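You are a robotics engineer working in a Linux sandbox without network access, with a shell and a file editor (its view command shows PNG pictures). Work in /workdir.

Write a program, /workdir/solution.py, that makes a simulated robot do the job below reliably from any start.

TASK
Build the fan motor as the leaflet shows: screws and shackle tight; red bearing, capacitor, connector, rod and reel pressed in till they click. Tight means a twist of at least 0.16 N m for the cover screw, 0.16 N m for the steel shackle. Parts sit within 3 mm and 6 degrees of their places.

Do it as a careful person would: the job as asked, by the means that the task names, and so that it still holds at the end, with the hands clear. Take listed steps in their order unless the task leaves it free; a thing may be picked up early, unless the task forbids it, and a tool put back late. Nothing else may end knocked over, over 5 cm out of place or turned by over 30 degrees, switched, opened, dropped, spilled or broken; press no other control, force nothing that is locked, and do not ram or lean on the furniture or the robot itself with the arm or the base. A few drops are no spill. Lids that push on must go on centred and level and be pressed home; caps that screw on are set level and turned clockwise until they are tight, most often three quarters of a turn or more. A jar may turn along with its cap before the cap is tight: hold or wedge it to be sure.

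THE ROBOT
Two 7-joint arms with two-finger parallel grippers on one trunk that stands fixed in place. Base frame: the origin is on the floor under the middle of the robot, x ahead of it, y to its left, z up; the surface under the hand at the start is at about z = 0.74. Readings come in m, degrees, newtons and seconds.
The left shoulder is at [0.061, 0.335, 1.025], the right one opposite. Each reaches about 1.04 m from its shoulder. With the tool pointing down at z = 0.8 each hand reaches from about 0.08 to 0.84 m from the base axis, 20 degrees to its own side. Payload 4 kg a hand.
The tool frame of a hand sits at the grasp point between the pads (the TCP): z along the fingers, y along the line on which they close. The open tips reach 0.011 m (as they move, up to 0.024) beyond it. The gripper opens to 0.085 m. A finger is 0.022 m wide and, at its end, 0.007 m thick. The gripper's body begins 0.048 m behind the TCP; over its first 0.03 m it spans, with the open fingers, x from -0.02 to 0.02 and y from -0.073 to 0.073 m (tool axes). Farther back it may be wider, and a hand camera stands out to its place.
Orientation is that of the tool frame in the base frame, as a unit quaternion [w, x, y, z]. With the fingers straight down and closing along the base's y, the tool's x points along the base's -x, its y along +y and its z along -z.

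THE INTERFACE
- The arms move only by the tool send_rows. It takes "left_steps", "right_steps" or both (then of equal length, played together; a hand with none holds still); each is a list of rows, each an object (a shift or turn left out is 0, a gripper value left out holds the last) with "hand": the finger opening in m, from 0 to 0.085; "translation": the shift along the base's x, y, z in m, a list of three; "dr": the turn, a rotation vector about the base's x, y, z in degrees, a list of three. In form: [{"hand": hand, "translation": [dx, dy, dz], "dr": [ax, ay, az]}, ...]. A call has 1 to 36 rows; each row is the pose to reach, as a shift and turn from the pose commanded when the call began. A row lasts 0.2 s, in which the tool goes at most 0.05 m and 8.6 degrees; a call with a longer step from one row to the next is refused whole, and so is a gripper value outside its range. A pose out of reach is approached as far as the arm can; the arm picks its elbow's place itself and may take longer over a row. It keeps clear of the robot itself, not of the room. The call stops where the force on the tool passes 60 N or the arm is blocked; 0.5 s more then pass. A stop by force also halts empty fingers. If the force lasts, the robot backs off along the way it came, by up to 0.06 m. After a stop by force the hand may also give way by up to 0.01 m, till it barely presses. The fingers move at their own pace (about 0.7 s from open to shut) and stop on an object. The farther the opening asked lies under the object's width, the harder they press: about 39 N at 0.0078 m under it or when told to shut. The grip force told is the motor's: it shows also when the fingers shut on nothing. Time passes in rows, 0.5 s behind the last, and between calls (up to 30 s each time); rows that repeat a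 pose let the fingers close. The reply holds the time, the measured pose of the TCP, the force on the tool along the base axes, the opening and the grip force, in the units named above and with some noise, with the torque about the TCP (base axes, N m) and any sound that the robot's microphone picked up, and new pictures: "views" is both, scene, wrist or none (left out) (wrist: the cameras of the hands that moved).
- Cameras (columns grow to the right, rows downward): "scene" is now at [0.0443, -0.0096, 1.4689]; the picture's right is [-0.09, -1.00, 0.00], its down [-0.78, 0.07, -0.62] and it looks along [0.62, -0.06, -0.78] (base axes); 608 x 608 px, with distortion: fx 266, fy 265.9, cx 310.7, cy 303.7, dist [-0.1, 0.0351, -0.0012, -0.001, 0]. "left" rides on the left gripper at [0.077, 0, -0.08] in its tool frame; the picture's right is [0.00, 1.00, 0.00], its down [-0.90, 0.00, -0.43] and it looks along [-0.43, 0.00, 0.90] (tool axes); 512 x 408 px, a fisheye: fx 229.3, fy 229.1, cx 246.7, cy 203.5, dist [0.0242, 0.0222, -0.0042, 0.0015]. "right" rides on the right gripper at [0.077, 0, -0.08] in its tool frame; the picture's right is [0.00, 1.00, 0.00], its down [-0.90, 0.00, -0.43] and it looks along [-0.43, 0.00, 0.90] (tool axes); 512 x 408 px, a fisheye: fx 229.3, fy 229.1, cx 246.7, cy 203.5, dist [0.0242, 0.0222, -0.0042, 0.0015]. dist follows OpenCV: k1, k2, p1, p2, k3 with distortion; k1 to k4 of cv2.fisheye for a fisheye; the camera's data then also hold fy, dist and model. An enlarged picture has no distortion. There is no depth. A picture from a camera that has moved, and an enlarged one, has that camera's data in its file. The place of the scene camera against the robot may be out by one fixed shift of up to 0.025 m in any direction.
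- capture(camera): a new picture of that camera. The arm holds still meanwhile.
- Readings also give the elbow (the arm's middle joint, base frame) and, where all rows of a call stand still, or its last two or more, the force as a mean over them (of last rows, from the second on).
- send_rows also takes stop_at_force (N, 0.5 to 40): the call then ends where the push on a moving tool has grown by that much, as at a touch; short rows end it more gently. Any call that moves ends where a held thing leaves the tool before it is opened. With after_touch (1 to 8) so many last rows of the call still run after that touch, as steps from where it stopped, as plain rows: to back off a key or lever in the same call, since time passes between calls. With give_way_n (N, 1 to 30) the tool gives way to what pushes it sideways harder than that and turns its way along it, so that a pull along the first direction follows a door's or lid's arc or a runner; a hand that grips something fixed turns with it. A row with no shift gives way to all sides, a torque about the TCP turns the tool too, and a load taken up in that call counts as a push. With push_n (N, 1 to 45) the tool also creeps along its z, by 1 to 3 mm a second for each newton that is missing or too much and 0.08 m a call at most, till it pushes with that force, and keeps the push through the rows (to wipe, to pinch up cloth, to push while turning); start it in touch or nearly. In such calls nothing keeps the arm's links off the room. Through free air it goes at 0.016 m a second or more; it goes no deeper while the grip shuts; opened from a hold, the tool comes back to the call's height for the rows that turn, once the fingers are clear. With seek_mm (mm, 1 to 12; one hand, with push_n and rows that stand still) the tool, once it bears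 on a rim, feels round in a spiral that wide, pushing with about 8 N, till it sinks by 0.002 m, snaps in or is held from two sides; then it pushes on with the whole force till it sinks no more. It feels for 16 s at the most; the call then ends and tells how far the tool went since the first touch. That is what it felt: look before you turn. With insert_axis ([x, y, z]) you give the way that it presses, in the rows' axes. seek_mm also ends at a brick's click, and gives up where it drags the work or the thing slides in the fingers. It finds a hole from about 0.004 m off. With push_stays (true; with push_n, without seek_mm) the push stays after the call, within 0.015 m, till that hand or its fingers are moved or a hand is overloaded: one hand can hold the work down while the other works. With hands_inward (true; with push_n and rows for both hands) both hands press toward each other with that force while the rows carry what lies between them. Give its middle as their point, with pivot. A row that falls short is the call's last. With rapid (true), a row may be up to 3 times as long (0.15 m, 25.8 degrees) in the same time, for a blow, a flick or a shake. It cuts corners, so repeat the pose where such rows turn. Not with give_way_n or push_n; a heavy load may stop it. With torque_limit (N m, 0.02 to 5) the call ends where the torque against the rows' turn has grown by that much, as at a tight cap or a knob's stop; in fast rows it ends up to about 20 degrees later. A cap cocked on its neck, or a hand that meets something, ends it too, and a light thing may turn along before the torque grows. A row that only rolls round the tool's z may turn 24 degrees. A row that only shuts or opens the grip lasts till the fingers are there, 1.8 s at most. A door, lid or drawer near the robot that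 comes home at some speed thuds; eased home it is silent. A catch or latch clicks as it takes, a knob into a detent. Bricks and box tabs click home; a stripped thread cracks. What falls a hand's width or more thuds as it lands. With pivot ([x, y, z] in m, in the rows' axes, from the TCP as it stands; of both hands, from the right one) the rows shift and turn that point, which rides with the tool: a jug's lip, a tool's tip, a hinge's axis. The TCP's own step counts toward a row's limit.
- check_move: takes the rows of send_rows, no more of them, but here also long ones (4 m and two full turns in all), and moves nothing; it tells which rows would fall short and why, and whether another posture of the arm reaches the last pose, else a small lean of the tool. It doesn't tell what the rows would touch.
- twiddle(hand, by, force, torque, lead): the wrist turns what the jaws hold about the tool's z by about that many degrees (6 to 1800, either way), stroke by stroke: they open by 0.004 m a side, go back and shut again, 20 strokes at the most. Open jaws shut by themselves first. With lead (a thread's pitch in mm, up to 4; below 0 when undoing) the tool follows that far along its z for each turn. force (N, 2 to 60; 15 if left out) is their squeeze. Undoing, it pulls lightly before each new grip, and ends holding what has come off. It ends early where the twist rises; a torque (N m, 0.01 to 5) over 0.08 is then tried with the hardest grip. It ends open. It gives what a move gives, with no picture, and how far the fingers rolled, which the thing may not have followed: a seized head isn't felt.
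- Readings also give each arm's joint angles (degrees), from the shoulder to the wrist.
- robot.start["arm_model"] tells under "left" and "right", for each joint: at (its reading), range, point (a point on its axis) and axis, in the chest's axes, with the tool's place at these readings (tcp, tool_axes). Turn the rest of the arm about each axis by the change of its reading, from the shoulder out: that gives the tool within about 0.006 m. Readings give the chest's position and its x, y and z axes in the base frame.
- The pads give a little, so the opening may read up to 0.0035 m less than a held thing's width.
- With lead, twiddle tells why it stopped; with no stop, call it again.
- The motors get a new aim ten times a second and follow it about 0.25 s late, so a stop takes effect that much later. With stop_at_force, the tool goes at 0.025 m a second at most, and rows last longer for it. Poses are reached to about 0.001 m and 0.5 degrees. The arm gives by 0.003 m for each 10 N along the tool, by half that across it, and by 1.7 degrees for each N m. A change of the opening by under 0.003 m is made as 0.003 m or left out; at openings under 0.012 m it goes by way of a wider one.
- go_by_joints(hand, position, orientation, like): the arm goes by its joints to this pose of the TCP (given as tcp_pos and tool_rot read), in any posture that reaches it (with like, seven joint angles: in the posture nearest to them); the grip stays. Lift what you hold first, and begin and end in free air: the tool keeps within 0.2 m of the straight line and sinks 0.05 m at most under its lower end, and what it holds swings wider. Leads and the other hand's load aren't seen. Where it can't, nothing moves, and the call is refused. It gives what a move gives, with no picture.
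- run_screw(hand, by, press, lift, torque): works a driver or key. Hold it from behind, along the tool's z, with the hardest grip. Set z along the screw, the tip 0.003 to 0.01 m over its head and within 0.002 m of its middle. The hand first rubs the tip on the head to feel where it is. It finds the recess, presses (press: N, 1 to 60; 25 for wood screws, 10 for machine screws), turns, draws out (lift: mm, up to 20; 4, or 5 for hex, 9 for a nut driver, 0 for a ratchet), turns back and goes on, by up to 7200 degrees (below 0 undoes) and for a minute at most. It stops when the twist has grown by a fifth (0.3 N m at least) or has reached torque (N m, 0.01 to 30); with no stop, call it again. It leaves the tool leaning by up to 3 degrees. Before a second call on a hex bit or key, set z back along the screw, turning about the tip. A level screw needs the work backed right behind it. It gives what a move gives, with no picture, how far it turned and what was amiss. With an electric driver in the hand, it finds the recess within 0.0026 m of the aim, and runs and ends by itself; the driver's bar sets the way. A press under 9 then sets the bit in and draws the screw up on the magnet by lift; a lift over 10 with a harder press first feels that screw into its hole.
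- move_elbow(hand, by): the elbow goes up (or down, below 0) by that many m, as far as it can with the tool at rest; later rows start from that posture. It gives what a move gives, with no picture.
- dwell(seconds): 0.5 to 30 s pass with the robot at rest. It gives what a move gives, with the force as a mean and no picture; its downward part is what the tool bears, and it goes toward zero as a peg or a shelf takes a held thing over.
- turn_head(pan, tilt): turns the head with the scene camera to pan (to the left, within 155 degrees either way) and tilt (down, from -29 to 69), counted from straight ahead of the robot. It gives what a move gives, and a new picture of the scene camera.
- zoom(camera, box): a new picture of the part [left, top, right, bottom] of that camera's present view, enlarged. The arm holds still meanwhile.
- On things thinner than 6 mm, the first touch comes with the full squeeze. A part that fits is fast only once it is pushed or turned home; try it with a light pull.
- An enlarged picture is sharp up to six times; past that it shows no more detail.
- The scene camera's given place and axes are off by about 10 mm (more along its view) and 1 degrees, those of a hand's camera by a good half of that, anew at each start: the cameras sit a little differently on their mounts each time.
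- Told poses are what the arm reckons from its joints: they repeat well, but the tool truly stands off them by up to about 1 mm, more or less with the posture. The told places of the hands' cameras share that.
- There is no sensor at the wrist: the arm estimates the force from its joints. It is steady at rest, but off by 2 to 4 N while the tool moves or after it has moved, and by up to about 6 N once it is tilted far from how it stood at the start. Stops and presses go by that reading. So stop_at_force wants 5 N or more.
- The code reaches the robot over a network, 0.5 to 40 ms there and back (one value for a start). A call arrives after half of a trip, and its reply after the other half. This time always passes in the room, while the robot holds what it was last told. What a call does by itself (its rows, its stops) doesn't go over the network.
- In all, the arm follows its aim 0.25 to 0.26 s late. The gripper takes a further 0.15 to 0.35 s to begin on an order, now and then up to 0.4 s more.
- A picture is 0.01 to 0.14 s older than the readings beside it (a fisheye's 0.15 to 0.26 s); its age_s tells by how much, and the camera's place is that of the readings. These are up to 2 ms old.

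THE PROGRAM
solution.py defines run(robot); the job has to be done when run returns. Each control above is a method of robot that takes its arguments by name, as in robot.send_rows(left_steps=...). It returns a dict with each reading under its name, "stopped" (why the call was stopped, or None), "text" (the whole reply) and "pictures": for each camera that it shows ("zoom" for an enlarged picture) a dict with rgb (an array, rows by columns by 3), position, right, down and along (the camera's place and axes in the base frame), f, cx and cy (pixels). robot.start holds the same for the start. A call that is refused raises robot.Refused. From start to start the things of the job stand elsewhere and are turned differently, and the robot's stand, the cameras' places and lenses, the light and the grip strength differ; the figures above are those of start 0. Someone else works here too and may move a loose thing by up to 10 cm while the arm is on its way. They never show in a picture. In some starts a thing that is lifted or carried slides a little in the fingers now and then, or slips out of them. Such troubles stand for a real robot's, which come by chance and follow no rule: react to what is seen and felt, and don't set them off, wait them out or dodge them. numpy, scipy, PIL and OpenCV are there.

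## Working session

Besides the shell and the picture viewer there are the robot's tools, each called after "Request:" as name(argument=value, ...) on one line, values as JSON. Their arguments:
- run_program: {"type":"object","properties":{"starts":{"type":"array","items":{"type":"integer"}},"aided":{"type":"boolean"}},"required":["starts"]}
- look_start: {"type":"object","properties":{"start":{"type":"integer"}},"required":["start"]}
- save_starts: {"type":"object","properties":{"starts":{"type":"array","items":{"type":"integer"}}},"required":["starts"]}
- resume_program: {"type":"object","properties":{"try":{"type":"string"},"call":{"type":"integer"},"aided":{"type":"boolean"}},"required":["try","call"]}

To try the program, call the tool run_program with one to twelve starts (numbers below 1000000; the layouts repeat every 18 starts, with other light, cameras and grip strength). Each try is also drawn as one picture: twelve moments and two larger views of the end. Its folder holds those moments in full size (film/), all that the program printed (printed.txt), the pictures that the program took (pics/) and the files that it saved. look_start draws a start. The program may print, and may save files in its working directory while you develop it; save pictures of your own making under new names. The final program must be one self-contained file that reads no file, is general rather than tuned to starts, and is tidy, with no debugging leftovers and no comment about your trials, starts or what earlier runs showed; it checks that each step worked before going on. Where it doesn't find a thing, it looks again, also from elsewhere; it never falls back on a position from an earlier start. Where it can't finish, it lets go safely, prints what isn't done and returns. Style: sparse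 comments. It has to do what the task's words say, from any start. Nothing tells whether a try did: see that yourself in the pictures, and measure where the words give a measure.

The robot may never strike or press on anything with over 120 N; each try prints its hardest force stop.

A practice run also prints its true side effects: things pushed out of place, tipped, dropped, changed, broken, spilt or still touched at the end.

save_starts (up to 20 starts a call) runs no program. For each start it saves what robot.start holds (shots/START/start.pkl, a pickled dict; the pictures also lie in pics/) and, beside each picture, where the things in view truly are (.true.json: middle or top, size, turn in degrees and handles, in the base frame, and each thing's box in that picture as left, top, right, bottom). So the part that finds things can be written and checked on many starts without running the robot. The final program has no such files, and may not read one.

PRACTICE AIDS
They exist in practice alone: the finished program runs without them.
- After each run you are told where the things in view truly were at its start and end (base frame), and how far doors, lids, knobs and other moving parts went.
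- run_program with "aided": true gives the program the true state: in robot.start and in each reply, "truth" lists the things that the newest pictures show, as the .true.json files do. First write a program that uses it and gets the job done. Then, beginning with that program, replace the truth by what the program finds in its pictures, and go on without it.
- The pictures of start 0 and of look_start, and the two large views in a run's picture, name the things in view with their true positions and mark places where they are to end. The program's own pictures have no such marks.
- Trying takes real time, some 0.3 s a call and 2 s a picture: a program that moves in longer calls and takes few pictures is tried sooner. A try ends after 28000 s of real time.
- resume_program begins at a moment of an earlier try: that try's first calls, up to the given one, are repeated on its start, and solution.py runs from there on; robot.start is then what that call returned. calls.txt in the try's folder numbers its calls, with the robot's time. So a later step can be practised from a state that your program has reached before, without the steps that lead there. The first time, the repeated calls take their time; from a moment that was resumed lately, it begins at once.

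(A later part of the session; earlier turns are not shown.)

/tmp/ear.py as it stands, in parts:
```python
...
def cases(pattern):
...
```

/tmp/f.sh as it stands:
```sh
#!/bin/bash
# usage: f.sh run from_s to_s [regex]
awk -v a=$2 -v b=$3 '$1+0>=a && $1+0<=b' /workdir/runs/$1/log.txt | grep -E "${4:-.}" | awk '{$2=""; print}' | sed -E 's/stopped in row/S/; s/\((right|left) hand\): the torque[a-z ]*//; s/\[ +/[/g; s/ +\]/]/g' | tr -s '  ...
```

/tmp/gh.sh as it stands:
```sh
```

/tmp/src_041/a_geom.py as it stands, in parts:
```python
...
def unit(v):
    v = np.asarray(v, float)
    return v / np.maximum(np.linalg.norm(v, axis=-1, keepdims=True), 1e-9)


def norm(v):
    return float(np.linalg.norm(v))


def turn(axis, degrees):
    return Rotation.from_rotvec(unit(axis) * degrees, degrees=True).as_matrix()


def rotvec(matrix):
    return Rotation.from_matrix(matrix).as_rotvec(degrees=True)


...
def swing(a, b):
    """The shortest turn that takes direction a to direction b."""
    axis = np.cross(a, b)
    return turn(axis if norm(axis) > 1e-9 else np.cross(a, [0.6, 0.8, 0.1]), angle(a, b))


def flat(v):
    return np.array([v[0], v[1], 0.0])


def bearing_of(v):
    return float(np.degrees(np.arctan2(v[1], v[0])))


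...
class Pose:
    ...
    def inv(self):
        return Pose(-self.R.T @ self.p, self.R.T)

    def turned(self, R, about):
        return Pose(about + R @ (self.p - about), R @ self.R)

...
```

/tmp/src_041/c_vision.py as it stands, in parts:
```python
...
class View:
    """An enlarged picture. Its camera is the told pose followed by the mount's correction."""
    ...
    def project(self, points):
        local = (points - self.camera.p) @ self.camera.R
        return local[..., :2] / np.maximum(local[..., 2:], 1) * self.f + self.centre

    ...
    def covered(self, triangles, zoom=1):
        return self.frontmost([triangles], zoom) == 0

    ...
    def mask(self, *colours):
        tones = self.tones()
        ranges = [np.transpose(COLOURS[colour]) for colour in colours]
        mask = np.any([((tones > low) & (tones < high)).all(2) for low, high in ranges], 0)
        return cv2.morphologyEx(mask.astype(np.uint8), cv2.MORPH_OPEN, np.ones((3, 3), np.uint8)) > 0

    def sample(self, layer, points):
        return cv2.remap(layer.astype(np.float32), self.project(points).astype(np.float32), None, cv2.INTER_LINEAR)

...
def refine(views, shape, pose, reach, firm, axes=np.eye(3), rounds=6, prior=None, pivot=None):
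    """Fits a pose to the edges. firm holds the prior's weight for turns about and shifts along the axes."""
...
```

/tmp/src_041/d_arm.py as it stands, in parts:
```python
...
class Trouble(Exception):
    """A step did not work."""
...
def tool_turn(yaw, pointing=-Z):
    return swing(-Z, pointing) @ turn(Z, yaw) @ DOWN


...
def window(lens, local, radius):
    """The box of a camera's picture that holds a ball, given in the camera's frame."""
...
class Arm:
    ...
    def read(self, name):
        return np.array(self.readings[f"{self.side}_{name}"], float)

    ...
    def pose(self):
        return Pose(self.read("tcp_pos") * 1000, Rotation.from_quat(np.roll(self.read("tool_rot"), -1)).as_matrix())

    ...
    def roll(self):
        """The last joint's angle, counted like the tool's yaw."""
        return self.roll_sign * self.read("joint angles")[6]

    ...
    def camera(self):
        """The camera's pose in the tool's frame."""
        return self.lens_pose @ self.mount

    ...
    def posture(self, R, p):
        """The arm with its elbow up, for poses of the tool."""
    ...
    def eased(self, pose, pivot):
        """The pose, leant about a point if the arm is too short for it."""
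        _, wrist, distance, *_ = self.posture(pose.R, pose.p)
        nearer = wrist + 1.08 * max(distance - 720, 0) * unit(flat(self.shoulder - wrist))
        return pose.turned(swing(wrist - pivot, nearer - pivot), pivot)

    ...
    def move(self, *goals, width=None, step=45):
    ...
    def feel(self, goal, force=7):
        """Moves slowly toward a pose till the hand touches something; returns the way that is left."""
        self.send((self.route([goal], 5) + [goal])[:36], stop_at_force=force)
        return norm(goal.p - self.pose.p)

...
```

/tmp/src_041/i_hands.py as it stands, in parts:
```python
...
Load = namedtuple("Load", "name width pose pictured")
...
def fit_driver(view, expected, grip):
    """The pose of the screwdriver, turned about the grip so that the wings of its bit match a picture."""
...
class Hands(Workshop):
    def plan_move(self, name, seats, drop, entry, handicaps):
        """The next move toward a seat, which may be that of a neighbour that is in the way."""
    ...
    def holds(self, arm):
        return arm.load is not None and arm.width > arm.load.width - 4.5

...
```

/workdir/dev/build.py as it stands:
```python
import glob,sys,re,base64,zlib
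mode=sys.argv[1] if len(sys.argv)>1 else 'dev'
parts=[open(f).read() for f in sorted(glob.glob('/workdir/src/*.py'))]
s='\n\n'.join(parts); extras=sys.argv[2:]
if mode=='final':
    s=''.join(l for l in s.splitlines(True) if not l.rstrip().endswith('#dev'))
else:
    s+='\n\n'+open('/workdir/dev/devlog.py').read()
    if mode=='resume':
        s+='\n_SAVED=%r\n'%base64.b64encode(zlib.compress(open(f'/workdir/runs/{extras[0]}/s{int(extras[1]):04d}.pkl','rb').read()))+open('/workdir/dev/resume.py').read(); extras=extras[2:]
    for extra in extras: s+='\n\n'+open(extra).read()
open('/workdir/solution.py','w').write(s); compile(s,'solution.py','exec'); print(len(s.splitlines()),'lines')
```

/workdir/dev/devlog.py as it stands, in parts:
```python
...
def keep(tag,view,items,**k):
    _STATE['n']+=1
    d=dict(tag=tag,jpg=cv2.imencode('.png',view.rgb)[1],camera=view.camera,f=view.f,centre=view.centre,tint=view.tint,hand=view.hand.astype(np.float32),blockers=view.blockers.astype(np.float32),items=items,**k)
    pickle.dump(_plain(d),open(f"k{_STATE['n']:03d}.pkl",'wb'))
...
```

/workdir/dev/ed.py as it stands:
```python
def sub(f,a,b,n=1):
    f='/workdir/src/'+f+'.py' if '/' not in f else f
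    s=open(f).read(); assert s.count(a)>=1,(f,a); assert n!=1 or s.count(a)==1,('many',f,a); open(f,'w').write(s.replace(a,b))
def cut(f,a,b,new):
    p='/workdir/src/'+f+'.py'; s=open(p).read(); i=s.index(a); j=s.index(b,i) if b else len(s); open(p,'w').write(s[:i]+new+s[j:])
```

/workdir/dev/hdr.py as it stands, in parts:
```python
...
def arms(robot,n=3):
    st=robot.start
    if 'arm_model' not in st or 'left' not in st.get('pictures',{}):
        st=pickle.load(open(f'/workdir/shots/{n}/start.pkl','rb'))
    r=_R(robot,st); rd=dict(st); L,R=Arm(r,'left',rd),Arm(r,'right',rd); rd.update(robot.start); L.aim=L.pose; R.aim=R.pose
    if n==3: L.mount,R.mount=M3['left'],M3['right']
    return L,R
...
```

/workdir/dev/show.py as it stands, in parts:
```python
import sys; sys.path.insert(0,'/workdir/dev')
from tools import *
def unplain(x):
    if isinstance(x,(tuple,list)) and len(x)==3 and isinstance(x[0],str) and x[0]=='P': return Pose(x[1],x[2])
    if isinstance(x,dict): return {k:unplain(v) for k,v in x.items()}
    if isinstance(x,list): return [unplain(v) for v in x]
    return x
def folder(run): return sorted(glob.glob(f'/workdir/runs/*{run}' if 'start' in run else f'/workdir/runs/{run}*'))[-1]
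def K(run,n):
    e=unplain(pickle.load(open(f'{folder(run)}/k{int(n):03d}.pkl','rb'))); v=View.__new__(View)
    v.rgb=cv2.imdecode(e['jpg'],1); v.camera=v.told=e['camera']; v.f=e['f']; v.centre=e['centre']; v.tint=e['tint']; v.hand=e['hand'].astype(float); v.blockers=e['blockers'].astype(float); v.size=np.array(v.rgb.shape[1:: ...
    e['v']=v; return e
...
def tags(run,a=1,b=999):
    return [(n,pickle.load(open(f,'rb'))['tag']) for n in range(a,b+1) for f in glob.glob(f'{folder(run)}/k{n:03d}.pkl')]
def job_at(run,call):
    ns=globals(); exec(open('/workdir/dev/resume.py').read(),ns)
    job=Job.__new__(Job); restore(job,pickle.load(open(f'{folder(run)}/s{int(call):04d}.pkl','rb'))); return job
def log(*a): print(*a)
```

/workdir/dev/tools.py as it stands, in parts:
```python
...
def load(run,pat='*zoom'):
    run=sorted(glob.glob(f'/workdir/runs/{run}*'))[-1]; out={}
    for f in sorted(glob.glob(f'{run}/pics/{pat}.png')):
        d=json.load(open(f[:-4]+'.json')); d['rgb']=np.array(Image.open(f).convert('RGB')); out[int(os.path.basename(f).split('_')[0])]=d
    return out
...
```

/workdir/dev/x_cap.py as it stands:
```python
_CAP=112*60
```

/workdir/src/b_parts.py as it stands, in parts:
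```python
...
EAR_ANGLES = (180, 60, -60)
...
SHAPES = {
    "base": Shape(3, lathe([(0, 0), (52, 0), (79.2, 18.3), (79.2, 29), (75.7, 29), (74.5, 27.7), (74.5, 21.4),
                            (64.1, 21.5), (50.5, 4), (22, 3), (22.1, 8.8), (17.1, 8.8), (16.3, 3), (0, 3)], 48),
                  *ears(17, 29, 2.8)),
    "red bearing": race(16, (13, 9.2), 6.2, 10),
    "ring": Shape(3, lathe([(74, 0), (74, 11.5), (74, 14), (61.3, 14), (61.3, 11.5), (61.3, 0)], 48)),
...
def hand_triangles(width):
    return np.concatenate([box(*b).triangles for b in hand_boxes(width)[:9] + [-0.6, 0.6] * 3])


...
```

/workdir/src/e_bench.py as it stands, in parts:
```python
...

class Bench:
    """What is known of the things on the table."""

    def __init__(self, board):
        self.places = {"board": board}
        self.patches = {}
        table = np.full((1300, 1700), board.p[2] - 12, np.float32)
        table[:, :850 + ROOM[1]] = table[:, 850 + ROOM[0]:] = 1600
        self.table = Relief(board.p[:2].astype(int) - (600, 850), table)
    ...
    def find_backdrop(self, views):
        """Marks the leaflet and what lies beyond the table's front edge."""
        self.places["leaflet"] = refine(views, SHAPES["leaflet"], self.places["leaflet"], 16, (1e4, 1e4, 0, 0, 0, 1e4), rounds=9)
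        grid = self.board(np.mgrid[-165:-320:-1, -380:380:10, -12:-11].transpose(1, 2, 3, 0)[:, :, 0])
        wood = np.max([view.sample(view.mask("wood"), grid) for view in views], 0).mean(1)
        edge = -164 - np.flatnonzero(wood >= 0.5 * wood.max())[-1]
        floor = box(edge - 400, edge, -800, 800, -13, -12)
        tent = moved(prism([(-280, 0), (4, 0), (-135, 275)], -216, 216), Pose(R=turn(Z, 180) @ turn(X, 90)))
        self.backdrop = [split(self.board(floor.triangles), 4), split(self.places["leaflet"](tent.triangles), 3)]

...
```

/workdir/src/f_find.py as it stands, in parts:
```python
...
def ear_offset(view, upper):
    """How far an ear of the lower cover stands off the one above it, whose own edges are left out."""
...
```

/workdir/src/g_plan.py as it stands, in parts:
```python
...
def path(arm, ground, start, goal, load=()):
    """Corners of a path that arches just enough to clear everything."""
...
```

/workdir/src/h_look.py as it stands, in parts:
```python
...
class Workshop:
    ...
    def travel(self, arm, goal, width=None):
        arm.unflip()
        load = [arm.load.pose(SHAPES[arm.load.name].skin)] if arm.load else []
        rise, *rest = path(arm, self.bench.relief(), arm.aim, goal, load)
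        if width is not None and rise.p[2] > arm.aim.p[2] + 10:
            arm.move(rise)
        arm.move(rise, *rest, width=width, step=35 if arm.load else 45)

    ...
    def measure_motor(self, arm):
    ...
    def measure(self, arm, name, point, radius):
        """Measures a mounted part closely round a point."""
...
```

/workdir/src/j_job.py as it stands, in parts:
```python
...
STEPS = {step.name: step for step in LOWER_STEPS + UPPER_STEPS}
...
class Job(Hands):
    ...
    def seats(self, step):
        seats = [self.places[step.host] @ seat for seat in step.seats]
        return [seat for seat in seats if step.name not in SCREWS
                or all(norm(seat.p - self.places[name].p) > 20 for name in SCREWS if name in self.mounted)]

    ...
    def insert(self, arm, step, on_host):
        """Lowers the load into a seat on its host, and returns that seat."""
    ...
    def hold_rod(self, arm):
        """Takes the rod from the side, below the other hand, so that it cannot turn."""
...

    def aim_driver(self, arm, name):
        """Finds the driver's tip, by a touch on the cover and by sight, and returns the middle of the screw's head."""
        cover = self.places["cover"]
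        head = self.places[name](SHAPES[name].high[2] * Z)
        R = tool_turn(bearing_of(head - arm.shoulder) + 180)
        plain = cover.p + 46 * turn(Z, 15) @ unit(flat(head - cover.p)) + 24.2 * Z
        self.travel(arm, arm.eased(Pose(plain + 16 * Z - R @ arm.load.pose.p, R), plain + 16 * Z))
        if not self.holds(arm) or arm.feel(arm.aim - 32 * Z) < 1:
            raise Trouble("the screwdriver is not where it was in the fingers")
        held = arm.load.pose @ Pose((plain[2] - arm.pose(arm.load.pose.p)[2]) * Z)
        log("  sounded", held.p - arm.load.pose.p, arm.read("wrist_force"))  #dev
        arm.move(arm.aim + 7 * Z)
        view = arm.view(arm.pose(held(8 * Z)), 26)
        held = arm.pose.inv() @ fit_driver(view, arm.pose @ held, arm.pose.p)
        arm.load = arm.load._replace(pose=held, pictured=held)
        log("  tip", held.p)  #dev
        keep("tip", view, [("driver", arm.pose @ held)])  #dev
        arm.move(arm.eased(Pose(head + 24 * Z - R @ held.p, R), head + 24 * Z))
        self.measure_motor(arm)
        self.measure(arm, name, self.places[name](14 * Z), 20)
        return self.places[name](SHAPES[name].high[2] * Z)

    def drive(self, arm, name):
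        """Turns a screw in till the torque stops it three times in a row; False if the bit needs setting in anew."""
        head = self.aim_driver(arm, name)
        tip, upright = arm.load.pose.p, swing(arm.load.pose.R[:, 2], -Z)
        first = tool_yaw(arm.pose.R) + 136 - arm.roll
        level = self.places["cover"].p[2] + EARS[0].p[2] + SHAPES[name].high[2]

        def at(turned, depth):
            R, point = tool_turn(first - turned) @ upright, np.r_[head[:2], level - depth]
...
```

View /tmp/m.png

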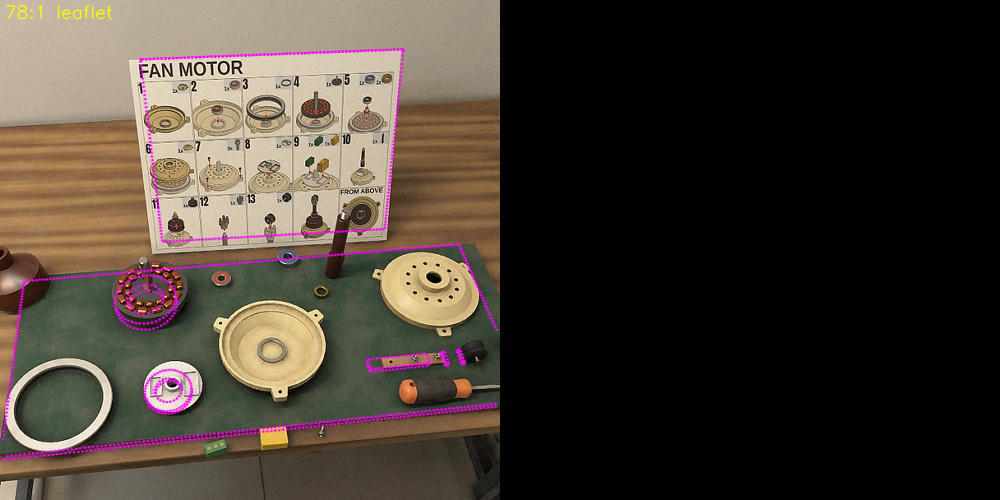

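```bash
cd /workdir; cat > /tmp/ed2.py <<'E'
import sys; sys.path.insert(0,'/workdir/dev')
from ed import *
sub('e_bench','''        self.places["leaflet"] = refine(views, SHAPES["leaflet"], self.places["leaflet"], 16, (1e4, 1e4, 0, 0, 0, 1e4), rounds=9)
''','''        self.places["leaflet"] = fit_leaflet(views, self.places["leaflet"])
''')
sub('e_bench','''class Bench:''','''def fit_leaflet(views, guess):
    """Slides the leaflet till there is paper within its edges and none beside them."""
    def border(inward):
        foot = [(0, y, inward) for y in range(-200, 201, 25)]
        sides = [(0, side * (210 - inward), up) for side in (-1, 1) for up in range(20, 100, 10)]
        return guess(np.array(foot + sides) @ turn(Y, 27).T)

    shifts, score = np.mgrid[-48:49:3, -48:49:3, 0:1].reshape(3, -1).T, 0
    for view in views:
        paper = (2.0 * view.mask("white", "cream") - 1) * ~view.covered(view.hand)
        score += sum(np.sign(by) * view.sample(paper, border(by) + shifts[:, None]).sum(1) for by in (-15, -5, 5, 15))
    return refine(views, SHAPES["leaflet"], guess + shifts[score.argmax()], 10, (1e4, 1e4, 0, 0, 0, 1e4), rounds=9)


class Bench:''')
cut('j_job','''    def aim_driver(self''','''    def drive(self''','''    def find_tip(self, arm):
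        held = arm.load.pose
        view = arm.view(arm.pose(held(8 * Z)), 26)
        held = arm.pose.inv() @ fit_driver(view, arm.pose @ held, arm.pose.p)
        arm.load = arm.load._replace(pose=held, pictured=held)
        log("  tip", held.p)  #dev
        keep("tip", view, [("driver", arm.pose @ held)])  #dev

    def aim_driver(self, arm, name):
        """Finds the driver's tip, by sight and by a touch on the cover, and returns the middle of the screw's head."""
        def over(point):
            R = tool_turn(bearing_of(point - arm.shoulder) + 180) @ swing(arm.load.pose.R[:, 2], -Z)
            return arm.eased(Pose(point - R @ arm.load.pose.p, R), point)

        def plain():
            cover = self.places["cover"]
            return cover.p + 45 * turn(Z, 15) @ unit(flat(self.places[name].p - cover.p)) + 24.2 * Z

        self.travel(arm, over(plain() + 20 * Z))
        self.find_tip(arm)
        self.measure_motor(arm)
        arm.move(over(plain() + 14 * Z))
        if not self.holds(arm) or min(arm.feel(over(plain() - 14 * Z)) for _ in range(2)) < 1:
            raise Trouble("the screwdriver is not where it was in the fingers")
        held = arm.load.pose @ Pose((plain() - arm.pose(arm.load.pose.p))[2] * Z)
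        log("  sounded", held.p - arm.load.pose.p, arm.read("wrist_force"))  #dev
        arm.load = arm.load._replace(pose=held)
        arm.move(arm.aim + 7 * Z)
        self.find_tip(arm)
        arm.move(over(self.places[name].p + 40 * Z))
        self.measure_motor(arm)
        self.measure(arm, name, self.places[name](14 * Z), 20)
        return self.places[name](SHAPES[name].high[2] * Z)

''')
E
python3 /tmp/ed2.py; python3 dev/build.py dev dev/x_cap.py; cat > /tmp/s7.py <<'E'
import sys,time; sys.path.insert(0,'/workdir/dev')
from show import *
for run in sys.argv[1:]:
    s=sorted(glob.glob(folder(run)+'/s*.pkl')); d=unplain(pickle.load(open(s[0],'rb'))); L=d['places']['leaflet']; b=d['places']['board']
    views=[K(run,n)['v'] for n,t in tags(run,1,21) if t=='over']; out=[]
    for dx,dy,a in ((0,0,0),(28,-30,3),(25,25,-4),(-20,20,0)):
        t=time.time(); q=fit_leaflet(views,(L+(dx,dy,0)).turned(turn(Z,a),L.p)); out.append((np.round(q.p-b.p)[:2].tolist(),round(q.yaw,1)))
    print(run[-2:],np.round(L.p-b.p)[:2],out,round(time.time()-t,1))
E
export OMP_NUM_THREADS=1; (python3 /tmp/s7.py 041_start78 041_start72 041_start75 041_start80 041_start81 > /tmp/g1.txt & python3 /tmp/s7.py 041_start74 041_start84 041_start85 034_start61 034_start70 > /tmp/g2.txt; wait); cat /tmp/g1.txt /tmp/g2.txt | sed 's/np.float64//g; s/\.0//g'
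cat > /tmp/s8.py <<'E'
import sys; sys.path.insert(0,'/workdir/dev')
from show import *
last=None
for f in sorted(glob.glob(f'{folder("041_start85")}/s*.pkl')):
    d=pickle.load(open(f,'rb')); T=[np.round(np.array(t['centre'])*1000).astype(int).tolist() for t in d['state']['truth'] if 'capac' in t['name']][:1]
    if T!=last: print(f[-8:-4],T)
    last=T
E
python3 /tmp/s8.py; grep -nE "heard|thud" runs/041_start85/log.txt | cut -c1-140 | tail -5
```

```text
2561 lines
78 [221. -57.] [([195, -25], -1), ([194, -38], -1), ([195, -25], -1), ([195, -25], -1)] 0.5
72 [204. -19.] [([204, -19], -1.5), ([204, -19], -1.5), ([204, -19], -1.5), ([204, -19], -1.5)] 0.5
75 [238. -44.] [([238, -44], 15.7), ([238, -44], 15.7), ([237, -45], 15.2), ([238, -44], 15.7)] 0.5
80 [223. -18.] [([223, -18], 1.2), ([223, -18], 1.2), ([223, -18], 1.2), ([223, -18], 1.2)] 0.5
81 [ 219. -124.] [([219, -124], 4), ([219, -124], 4), ([218, -115], 4), ([219, -124], 4)] 0.5
74 [230.  29.] [([230, 29], -9.7), ([230, 29], -9.7), ([230, 29], -9.7), ([230, 29], -9.7)] 0.5
84 [198.  26.] [([198, 26], 2.5), ([198, 26], 2.5), ([198, 26], 2.5), ([198, 26], 2.5)] 0.5
85 [228. -18.] [([228, -18], 10), ([228, -18], 10), ([228, -18], 10), ([228, -18], 10)] 0.5
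61 [229.  72.] [([229, 72], 5.4), ([229, 72], 5.4), ([229, 72], 5.4), ([229, 72], 5.4)] 0.5
70 [223.  71.] [([223, 71], -2.8), ([223, 71], -2.8), ([223, 71], -2.8), ([223, 71], -2.8)] 0.5
0105 [[300, -24, 756]]
0287 [[299, -24, 756]]
0868 [[297, -23, 755]]
1160 [[160, 30, 54]]
37:205s c142 k28     heard: snap
380:1826s c1009 k175     heard: thud
```

```bash
cd /workdir; W=170 /tmp/f.sh 041_start85 1770 1835 | head -30; grep -nE "^ *(100[5-9]|1010) |c(100[5-9]|1010)\b" runs/041_start85/trace.txt | cut -c1-260 | head; head -2 runs/041_start85/trace.txt | cut -c1-200
```

```text
1780s k172 stroke [-6.4 -1.5 -9.5] -9.52 24.68 272.31 [-6.4 -2.7 13.3] -0.01 -114.00 None T t0 y4.0 z773
1781s k172 driven 0 -9.16
1788s k172 sounded [-0. -0. -0.1] [-1.8 0.1 1.4]
1789s k172 tip [-3.6 2.1 180.6]
1790s k173 motor [-0.4 -0.8 -0.] -3.81 1.10
1790s k174 host screw 1 [0.6 -0.9 0.] -6.85 0.53
1802s k175 on head [0.2 1.1 -2.3] -7.29 123.80 [-0.2 1.2 3.1]
1814s k175 stroke [1.7 3. -3.3] -8.29 0 87.90 [-0.8 0. 0.1] 0.00 45.40 S 13 T t0 y-2.0 z773
1826s k175 heard: thud
1826s k175 stroke [1.8 2.6 -2.4] -7.39 -4.10 119.79 [0.1 1. 9.6] -0.08 16.50 None T t0 y-2.0 z773
754:1005 send_ r [350.4  70.2 968. ] [ -0.  -0. -10.] [ 217. -186. 1388.] [ 44.  31. -16.  81.   8.  70. 124.] [-2.8 -1.7 13.2] 29.5
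755:1006 send_ r [352.   71.6 967.1] [ -0.   0. -10.] [ 178. -166. 1394.] [56. 28.  4. 84. -4. 68. 45.] [-0.8  0.   0.1] 29.5
756:1007 send_ r [350.5  68.7 972.5] [ -0.  -0. -10.] [ 217. -189. 1389.] [ 44.  30. -17.  81.   9.  71. 127.] [-2.6 -0.2 -0.1] 29.5
757:1008 send_ r [350.7  69.4 970.1] [ -0.  -0. -10.] [ 218. -188. 1388.] [ 43.  30. -17.  81.   9.  70. 127.] [-3.2 -1.  15.4] 29.5
758:1009 send_ r [352.6  70.4 968. ] [ -0.   0. -10.] [ 164. -160. 1396.] [60. 28. 11. 84. -7. 67. 16.] [0.1 1.  9.6] 29.5
759:1010 send_ r [349.8  68.7 973.9] [ -0.  -0. -10.] [ 201. -180. 1392.] [48. 29. -8. 81.  4. 71. 99.] [-1.9 -0.1  1.5] 29.5
1 send_ l [ 374.1  313.9 1079.9] [  0.  -0. -10.] [  65.  338. 1445.] [-18.   1. -21.  99.   0.  80.  90.] [ 0.9 -0.5  1.1] 85.3
2 send_ l [ 342.6  410.7 1079.5] [  0.  -0. -10.] [  44.  328. 1445.] [-27.  -2. -11. 102.  -0.  80.  23.] [ 0.9 -0.3  0. ] 85.3
```

```bash
cd /workdir; cat dev/ghost.py | cut -c1-220; grep -nE "== (tight|fitting the screw)" runs/041_start85/log.txt | head -8
```

```text
import sys; sys.path.insert(0,'/workdir/dev')
from show import *
import show
OUT=[]; Job.hold_rod.__globals__["log"]=lambda *a:0
def bad(arm,poses):
    for q in poses:
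        _,w,d,tw,b,r=arm.posture(q.R,q.p)
        if d>734 or d<235 or b>116 or abs(r)>174 and 0: return '%s d%.0f b%.0f at %s'%(arm.side[0],d,b,q.p.round())
def reaches(self,goals):
    rows=self.route(goals,400,50)
    return len(rows)<=36 and not bad(self,rows)
def move(self,*goals,width=None,step=45):
    poses=self.route(goals,step); b=bad(self,poses)
    if b: OUT.append('SHORT '+b)
    lo=min(self.posture(q.R,q.p).bend for q in poses)
    if lo<8: OUT.append('bend %.0f'%lo)
    self.aim=goals[-1]
Arm.reaches=reaches; Arm.move=move; Arm.unflip=lambda s:0
Arm.pose=property(lambda s:s.aim); Arm.roll=property(lambda s:s.posture(s.aim.R,s.aim.p).roll)
def first_job(layout):
    for f in sorted(glob.glob('/workdir/runs/*_start*'),reverse=True):
        if int(f.rsplit('start',1)[1])%18==layout and glob.glob(f+'/s0*.pkl'):
            c=sorted(glob.glob(f+'/s0*.pkl'))[0]; job=job_at(f.split('/')[-1],int(c[-8:-4]))
            if len(job.mounted)==1: return job,f.split('/')[-1]
    return None,None
def look(job,name):
    shape,pose=SHAPES[name],job.places[name]; point=pose(shape.middle); first=job.arm_for(point)
    for arm in (first,job.other(first)):
        try:
            job.make_ready(arm); P=job.standpoints(arm,point,max(175,130+shape.radius),(5,35))
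            for q in P: job.travel(arm,q)
            a=angle(P[0].R[:,2],-Z)
            if a>1: OUT.append('lean%.0f'%a)
            return
        except Trouble as t: pass
    OUT.append('NOLOOK')
def carry(job,p,entry):
    arm,name=p.arm,p.name; tool=p.start@p.grasp
    job.travel(arm,way_in(tool,45)); arm.move(tool); arm.load=Load(name,p.width,p.grasp.inv(),None); del job.places[name]; job.lift(arm)
    if p.target is None: OUT.append('ROUGH'); job.places[name]=job.bench.relief().rest(SHAPES[name],ON_SIDE if name in SCREWS else p.start.R,free_places(job.bench.relief(),job.bench.board,20,1)[0]); arm.load=None; return
    put=p.target@p.grasp; sh=SHAPES[name]; over=25
    if p.final and name!='driver':
        aside=-0.9*sh.high[1]*(sh.radius>55 and name!='rod')*flat(put.R[:,0]); g=job.bench.relief()
        over=18+max(entry,*(-g.widened(6).gap(p.target(sh.skin)+s) for s in (aside,0))); job.travel(arm,put+aside+over*Z); arm.move(put+over*Z)
    else: job.travel(arm,put+over*Z)
    arm.move(put); arm.load=None; job.places[name]=p.target; arm.move(way_in(put,45))
    OUT.append(arm.side[0]+('' if p.final else '~'))
def drive(job):
    look(job,'driver'); job.locate=lambda *a:0
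    def pick(p):
        tool=p.start@p.grasp; job.travel(p.arm,way_in(tool,45)); p.arm.move(tool); p.arm.load=Load('driver',p.width,p.grasp.inv(),None); del job.places['driver']; OUT.append('%s lean%.0f'%(p.arm.side[0],angle(tool.R[:,2]
    job.pick=pick; giver=job.take_driver()
    def over(giver,toward,grasp=None):
        taker,axis=job.other(giver),unit((0,toward,1)); R=tool_turn(90*toward,axis*(1,1,-1))@GRASPS['driver'].R[0].T
        planned=Pose(job.bench.board((-40,-170*toward,230))-124*axis,R); grasp=grasp or Pose(180*Z,R.T@tool_turn(180,-axis))
        job.travel(giver,planned@giver.load.pose.inv()); tool=planned@grasp
        for back in (130,0): taker.move(tool-back*tool.R[:,2])
        taker.load,giver.load=Load('driver',29,grasp.inv(),None),None
        giver.move(giver.aim-110*giver.aim.R[:,2]); giver.move(Pose(giver.aim.p,tool_turn(tool_yaw(giver.aim.R)))+60*giver.sign*Y,giver.park)
        return taker
    arm=over(giver,-giver.sign)
    for name in SCREWS:
        head=job.places[name](16*Z); cover=job.places['cover']; R=tool_turn(bearing_of(head-arm.shoulder)+180); plain=cover.p+46*turn(Z,15)@unit(flat(head-cover.p))+24.2*Z
        job.travel(arm,arm.eased(Pose(plain+16*Z-R@arm.load.pose.p,R),plain+16*Z)); arm.move(arm.eased(Pose(head+24*Z-R@arm.load.pose.p,R),head+24*Z)); OUT.append('e%.1f'%angle(arm.aim.R[:,2],-Z))
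    arm=over(arm,arm.sign,job.driver_grasp); put=job.driver_rest@job.driver_grasp; job.travel(arm,put+25*Z); arm.move(put); arm.load=None; job.places['driver']=job.driver_rest; arm.move(way_in(put,45))
for layout in map(int,sys.argv[1:]):
    job,run=first_job(layout)
    if not job: print(layout,'no run'); continue
    line=[]
    for arm in job.arms: arm.aim=arm.park
    for step in LOWER_STEPS+['drive']+UPPER_STEPS:
        OUT.clear(); name=step if step=='drive' else step.name
        try:
            if step=='drive': drive(job)
            else:
                if name not in job.places: OUT.append('unfound'); job.places[name]=Pose(free_places(job.bench.relief(),job.bench.board,20,1)[0])
                for k in range(6):
                    look(job,name); arm=job.arm_for(job.places[name](SHAPES[name].middle))
                    job.locate=lambda *a:0; p=job.plan_move(name,job.seats(step),step.drop,step.entries[0],[.6*(a is not arm) for a in job.arms]); OUT.extend([p.name]*(p.name!=name)); carry(job,p,step.entries[0])
                    if p.final: break
                if name=='shackle':
                    h=job.other(p.arm); h.settle=h.grip=lambda *a:0; job.sight=lambda *a:0; g=Job.hold_rod.__globals__; r=g['refine']; g['refine']=lambda v,s,pose,*a:pose; l=g['log']; g['log']=lambda *a:0
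                    job.hold_rod(h); g['refine']=r; h.aim=h.park
                look(job,name); job.mounted.append(name)
        except Trouble as t:
            OUT.append('TROUBLE '+str(t))
            for a in job.arms: a.load=None
            if step!='drive': job.places[name]=job.seats(step)[0]; job.mounted.append(name)
        line.append(name[:3]+name[-1]*(name in SCREWS)+':'+' '.join(OUT))
    print(layout,run[:3],'|'.join(line),flush=True)
147:516s c369 k79 == fitting the screw 1
165:574s c407 k88 == fitting the screw 1
170:580s c412 k90 == fitting the screw 2
188:634s c452 k99 == fitting the screw 2
193:640s c458 k101 == fitting the screw 3
206:690s c491 k107 == fitting the screw 3
224:762s c542 k116 == fitting the screw 3
229:770s c549 k118 == tightening the screws
```

```bash
cd /workdir; cat > dev/mock.py <<'E'
import sys; sys.path.insert(0,'/workdir/dev')
from show import *
G=Job.hold_rod.__globals__
G['log']=lambda *a:print(*[np.round(x,1) if isinstance(x,(np.ndarray,float)) else x for x in a]); G['keep']=lambda *a,**k:0; G['told']=lambda *a:['']; G['checkpoint']=lambda *a:0
FLOOR=[lambda arm,q:False]; TORQUE=[lambda arm,q:False]
def setpose(arm,q):
    r=arm.readings; r[arm.side+'_tcp_pos']=(q.p/1000).tolist(); r[arm.side+'_tool_rot']=np.roll(Rotation.from_matrix(q.R).as_quat(),1).tolist()
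    P=arm.posture(q.R,q.p); j=list(r[arm.side+'_joint angles']); j[6]=P.roll*arm.roll_sign; r[arm.side+'_joint angles']=j; r[arm.side+'_elbow']=(P.elbow/1000).tolist()
def call(arm,name,**k):
    if name=='check_move': return {'text':'every row is in reach'}
    if name!='send_rows': return {'text':'','stopped':None}
    rows=k[arm.side+'_steps']; assert 1<=len(rows)<=36,len(rows); last=arm.aim; stop=None
    for r in rows:
        q=Pose(arm.aim.p+1000*np.array(r['translation']),Rotation.from_rotvec(np.radians(r['dr'])).as_matrix()@arm.aim.R)
        assert norm(q.p-last.p)<=50 and norm(rotvec(q.R@last.R.T))<=8.6,(norm(q.p-last.p),norm(rotvec(q.R@last.R.T))); last=q
        up=FLOOR[0](arm,q)
        setpose(arm,q+up*Z)
        if up and 'stop_at_force' in k: stop='force'; break
        if 'torque_limit' in k and TORQUE[0](arm,q): stop='torque'; break
    return {'text':'','stopped':stop}
def view(arm,point,radius):
    cam=arm.pose@arm.camera; window(arm.lens,cam.inv()(point),radius); R=swing(cam.R[:,2],point-cam.p)@cam.R; d=norm(point-cam.p)
    pic=dict(rgb=np.random.randint(100,104,(300,300,3)).astype(np.uint8),position=cam.p/1000,right=R[:,0],down=R[:,1],along=R[:,2],f=150*d/radius,cx=150,cy=150)
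    return View(pic,Pose(),arm.pose(hand_triangles(arm.width)),arm.tint)
Arm.call=call; Arm.view=view
E
cat > /tmp/m1.py <<'E'
import sys; sys.path.insert(0,'/workdir/dev')
from mock import *
job=job_at('041_start85',549); arm=job.arms[1]; job.arms[0].aim=job.arms[0].park
held=Pose((2,3,179),turn(X,180)@turn(Y,1)); arm.load=Load('driver',29,held,held); arm.readings['right_gripper_width']=0.029; del job.places['driver']
arm.aim=Pose((400,-100,1100),tool_turn(180)); setpose(arm,arm.aim)
G['fit_driver']=lambda v,e,g:e
cover=job.places['cover']; S=dict(n=0)
def floor(arm,q):
    t=q(held.p); r=norm(flat(t-cover.p))
    z=cover.p[2]+24.2 if r<53 else cover.p[2]+13.1-3-min(5,S['n']/60)
    return max(z-t[2],0)
def torque(arm,q): S['n']+=1; return S['n']>300 or S['n']==50
FLOOR[0]=floor; TORQUE[0]=torque
print(job.drive(arm,'screw 1'))
job=job_at('041_start85',412); arm=job.arms[1]
p=job.plan_move('screw 2',job.seats(STEPS['screw 2']),0.5,7,[0,0]); arm=p.arm; print(p.grasp.p,p.final,p.width)
arm.load=Load('screw 2',9,p.grasp.inv(),p.grasp.inv()); arm.readings[arm.side+'_gripper_width']=0.009; del job.places['screw 2']; G['fit_held']=lambda v,n,e,*a:e
S['n']=0
def floor(arm,q):
    t=q(arm.load.pose.p); d=norm(flat(t-p.target.p)); S['n']+=d<3
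    return max(p.target.p[2]+(7 if d>3.5 else 3 if S['n']<60 else 0)-t[2],0)
FLOOR[0]=floor
print(job.insert(arm,STEPS['screw 2'],cover.inv()@p.target).p)
E
python3 /tmp/m1.py 2>&1 | cut -c1-120 | tail -50
```

```text
  motor [-0.1 -0.2  0. ] -0.1 0.0
  sounded [ 0.  0. -0.] [-1.2 -1.   1.1]
  tip [  2.   3. 179.]
  motor [0.5 0.1 0. ] -0.1 0.0
  host screw 1 [ 0.  0. -0.] -0.0 0.0
  on head [ 0.  0. -3.] -3.0 137.7 [-1.2 -1.   1.1]
  stroke [ 0.  -0.  -3.5] -3.5 0.0 272.4 [-1.2 -1.   1.1] -0.0 None 
  stroke [ 0.  -0.  -3.8] -3.8 0.4 140.5 [-1.2 -1.   1.1] -0.0 torque 
  stroke [ 0.  0. -4.] -4.0 136.5 184.5 [-1.2 -1.   1.1] -0.0 None 
  stroke [ 0.  -0.  -4.6] -4.6 2.5 272.4 [-1.2 -1.   1.1] -0.0 None 
  stroke [ 0.  -0.  -5.1] -5.1 0.4 272.4 [-1.2 -1.   1.1] -0.0 None 
  stroke [ 0.   0.  -5.7] -5.7 0.4 272.4 [-1.2 -1.   1.1] -0.0 None 
  stroke [ 0.  -0.  -6.2] -6.2 0.4 272.4 [-1.2 -1.   1.1] -0.0 None 
  stroke [ 0.  -0.  -6.8] -6.8 0.4 272.4 [-1.2 -1.   1.1] -0.0 None 
  stroke [ 0.  -0.  -7.3] -7.3 0.4 272.4 [-1.2 -1.   1.1] -0.0 None 
  stroke [ 0.  -0.  -7.9] -7.9 0.4 272.4 [-1.2 -1.   1.1] -0.0 None 
  stroke [ 0.  0. -8.] -8.0 0.4 66.3 [-1.2 -1.   1.1] -0.0 torque 
  stroke [ 0.  0. -8.] -8.0 62.3 66.3 [-1.2 -1.   1.1] -0.0 torque 
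  stroke [ 0.  0. -8.] -8.0 62.3 66.3 [-1.2 -1.   1.1] -0.0 torque 
  driven True 5.2
True
[-5.09  0.   35.65] True 9.0
  motor [-0.2  0.   0. ] 0.1 0.0
  gauge 0.0 [ 0.  0. -0.] [-0. -0.  0.] 0.0 9.0
  in hand 
  sounded -0.0 [ 1.4 -0.4  1.5] 
  gauge 0.0 [ 0. -0.  0.] [-0.  0. -0.] 0.0 9.0
  in hand 
  host cover [ 0. -0.  0.] -0.1 0.0
  ears [-2.2 -0.   0. ]
  hop [0. 0. 0.] [-2.2 -0.   3. ] 1.9 [ 1.4 -0.4  1.5]
  hop [0. 0. 0.] [-2.2 -0.   3. ] 1.9 [ 1.4 -0.4  1.5]
  hop [ 1.2 -0.   0. ] [-1. -0.  3.] 1.9 [ 1.4 -0.4  1.5]
  hop [ 1.2 -0.   0. ] [-1. -0.  3.] 1.9 [ 1.4 -0.4  1.5]
  hop [0.6 1.  0. ] [-1.6  1.   3. ] 1.9 [ 1.4 -0.4  1.5]
  hop [0.6 1.  0. ] [-1.6  1.   3. ] 1.9 [ 1.4 -0.4  1.5]
  hop [-0.6  1.   0. ] [-2.8  1.   3. ] 1.9 [ 1.4 -0.4  1.5]
  hop [-0.6  1.   0. ] [-2.8  1.   3. ] 1.9 [ 1.4 -0.4  1.5]
  hop [-1.2  0.   0. ] [-3.4 -0.   7. ] 1.9 [ 1.4 -0.4  1.5]
  hop [-1.2  0.   0. ] [-3.4 -0.   7. ] 1.9 [ 1.4 -0.4  1.5]
  motor [-0.2  0.3  0. ] 0.1 0.0
  gauge 0.0 [0. 0. 0.] [-0. -0. -0.] 0.0 9.0
  in hand 
  sounded -0.0 [ 1.4 -0.4  1.5] 
  gauge 0.0 [0. 0. 0.] [0. 0. 0.] 0.0 9.0
  in hand 
  host cover [-0.  0.  0.] -0.0 0.0
  ears [-2.2 -0.   0. ]
  hop [0. 0. 0.] [-2.2 -0.  -0. ] 1.9 [ 1.4 -0.4  1.5]
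[475.17 -14.2  778.83]
```

```bash
cd /workdir; bash /tmp/gh.sh "4 2 6" "12 1 8"
```

```text
4 041 red:l|blu:r|scr1:r~ r|scr2:r~ r|scr3:r~ l~ l|dri:l lean17 |con:r~ l~ r|cap:r~ l~ l|ree:r
2 041 red:l|blu:l|scr1:r~ r|scr2:r~ l|scr3:l~ r|dri:l lean7 |con:l~ r~ r|cap:lean15 rod r~ lean15 r|ree:r
6 041 red:l|spa:r~ r|scr2:r|scr3:unfound r|dri:l lean17 |cap:l~ r~ r|sha:r~ r|ree:r
12 041 red:l|spa:l~ l|scr1:ROUGH l~ r|scr2:r~ l|scr3:r~ r|dri:l lean7 |cap:r~ r~ r|ree:r
1 041 red:l|spa:r~ r|scr2:r~ l|scr3:r~ l|dri:l lean7 |con:l~ bend 3 r~ r|cap:l~ r~ r|ree:r
8 041 red:l|blu:lean15 r|scr3:lean15 rod r~ lean15 r~ r|dri:l lean17 e1.8 |con:r~ r~ r|cap:lean15 r~ r~ r|can:l~ r|sha:r~ r~ r|ree:r
```

```bash
cd /workdir; cat > /tmp/ear4.py <<'E'
sys_path=__import__('sys').path; sys_path.insert(0,'/tmp')
from ear import *
out=[]
for run,k,hops in cases(sys.argv[1]):
    e=K(run,k); v=e['v']; cover=e['items'][0][1]
    ear=min([cover@Pose(85*turn(Z,a)@X,turn(Z,a)) for a in EAR_ANGLES],key=lambda q:norm(v.project(q.p)-v.size/2))
    if (v.camera.p-ear.p)@ear.R[:,0]>0: continue
    B=v.blockers; B=B[B[...,2].min(1)>cover.p[2]+11]
    v.blockers=np.concatenate([B,cover(SHAPES['cover'].triangles)])
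    off=ear.R.T@ear_offset(v,ear)
    out.append('%s:%d (%.1f %.1f) n%d'%(run[-2:],k,off[1],off[0],len(hops)))
print(' | '.join(out).replace('-0.0','0').replace('0.0','0'))
E
export OMP_NUM_THREADS=1; (python3 /tmp/ear4.py '041_start*' > /tmp/g1.txt & python3 /tmp/ear4.py '034_start*' > /tmp/g2.txt; wait); cat /tmp/g1.txt /tmp/g2.txt
```

```text
73:85 (0 0) n1 | 74:135 (3.3 -2.8) n20 | 74:139 (3.5 -2.2) n20 | 74:143 (3.8 -2.2) n20 | 74:152 (3.3 1.7) n20 | 74:156 (5.0 2.0) n20 | 74:160 (5.3 1.9) n20 | 74:169 (5.4 1.8) n2 | 74:173 (5.4 1.9) n20 | 74:177 (5.6 1.5) n20 | 74:186 (4.0 -2.7) n20 | 74:190 (4.4 -2.5) n20 | 74:201 (5.1 -2.3) n20 | 74:212 (5.3 -2.0) n20 | 74:223 (5.1 0.2) n2 | 75:80 (0 0) n1 | 78:136 (-3.1 2.1) n20 | 78:140 (-5.0 -0.1) n20 | 78:144 (-5.8 0.2) n20 | 78:160 (-7.2 0.5) n1 | 78:170 (-7.9 -1.2) n20 | 78:174 (-8.5 -1.0) n20 | 78:178 (-8.5 -1.0) n20 | 80:88 (1.4 -2.1) n1 | 81:80 (0 0) n5 | 82:88 (0 0) n1 | 82:99 (0 0) n1 | 83:80 (0 0) n1 | 85:88 (0 0) n1 | 85:99 (0 0) n1
55:130 (0 0) n5 | 59:93 (0 0) n1 | 61:81 (0 0) n7 | 62:81 (0 0) n1 | 68:80 (1.5 0) n1 | 68:96 (1.8 0) n9 | 69:95 (1.7 -0.1) n3 | 69:113 (1.0 2.0) n1 | 70:174 (0 0) n1 | 71:117 (0 0) n1
```

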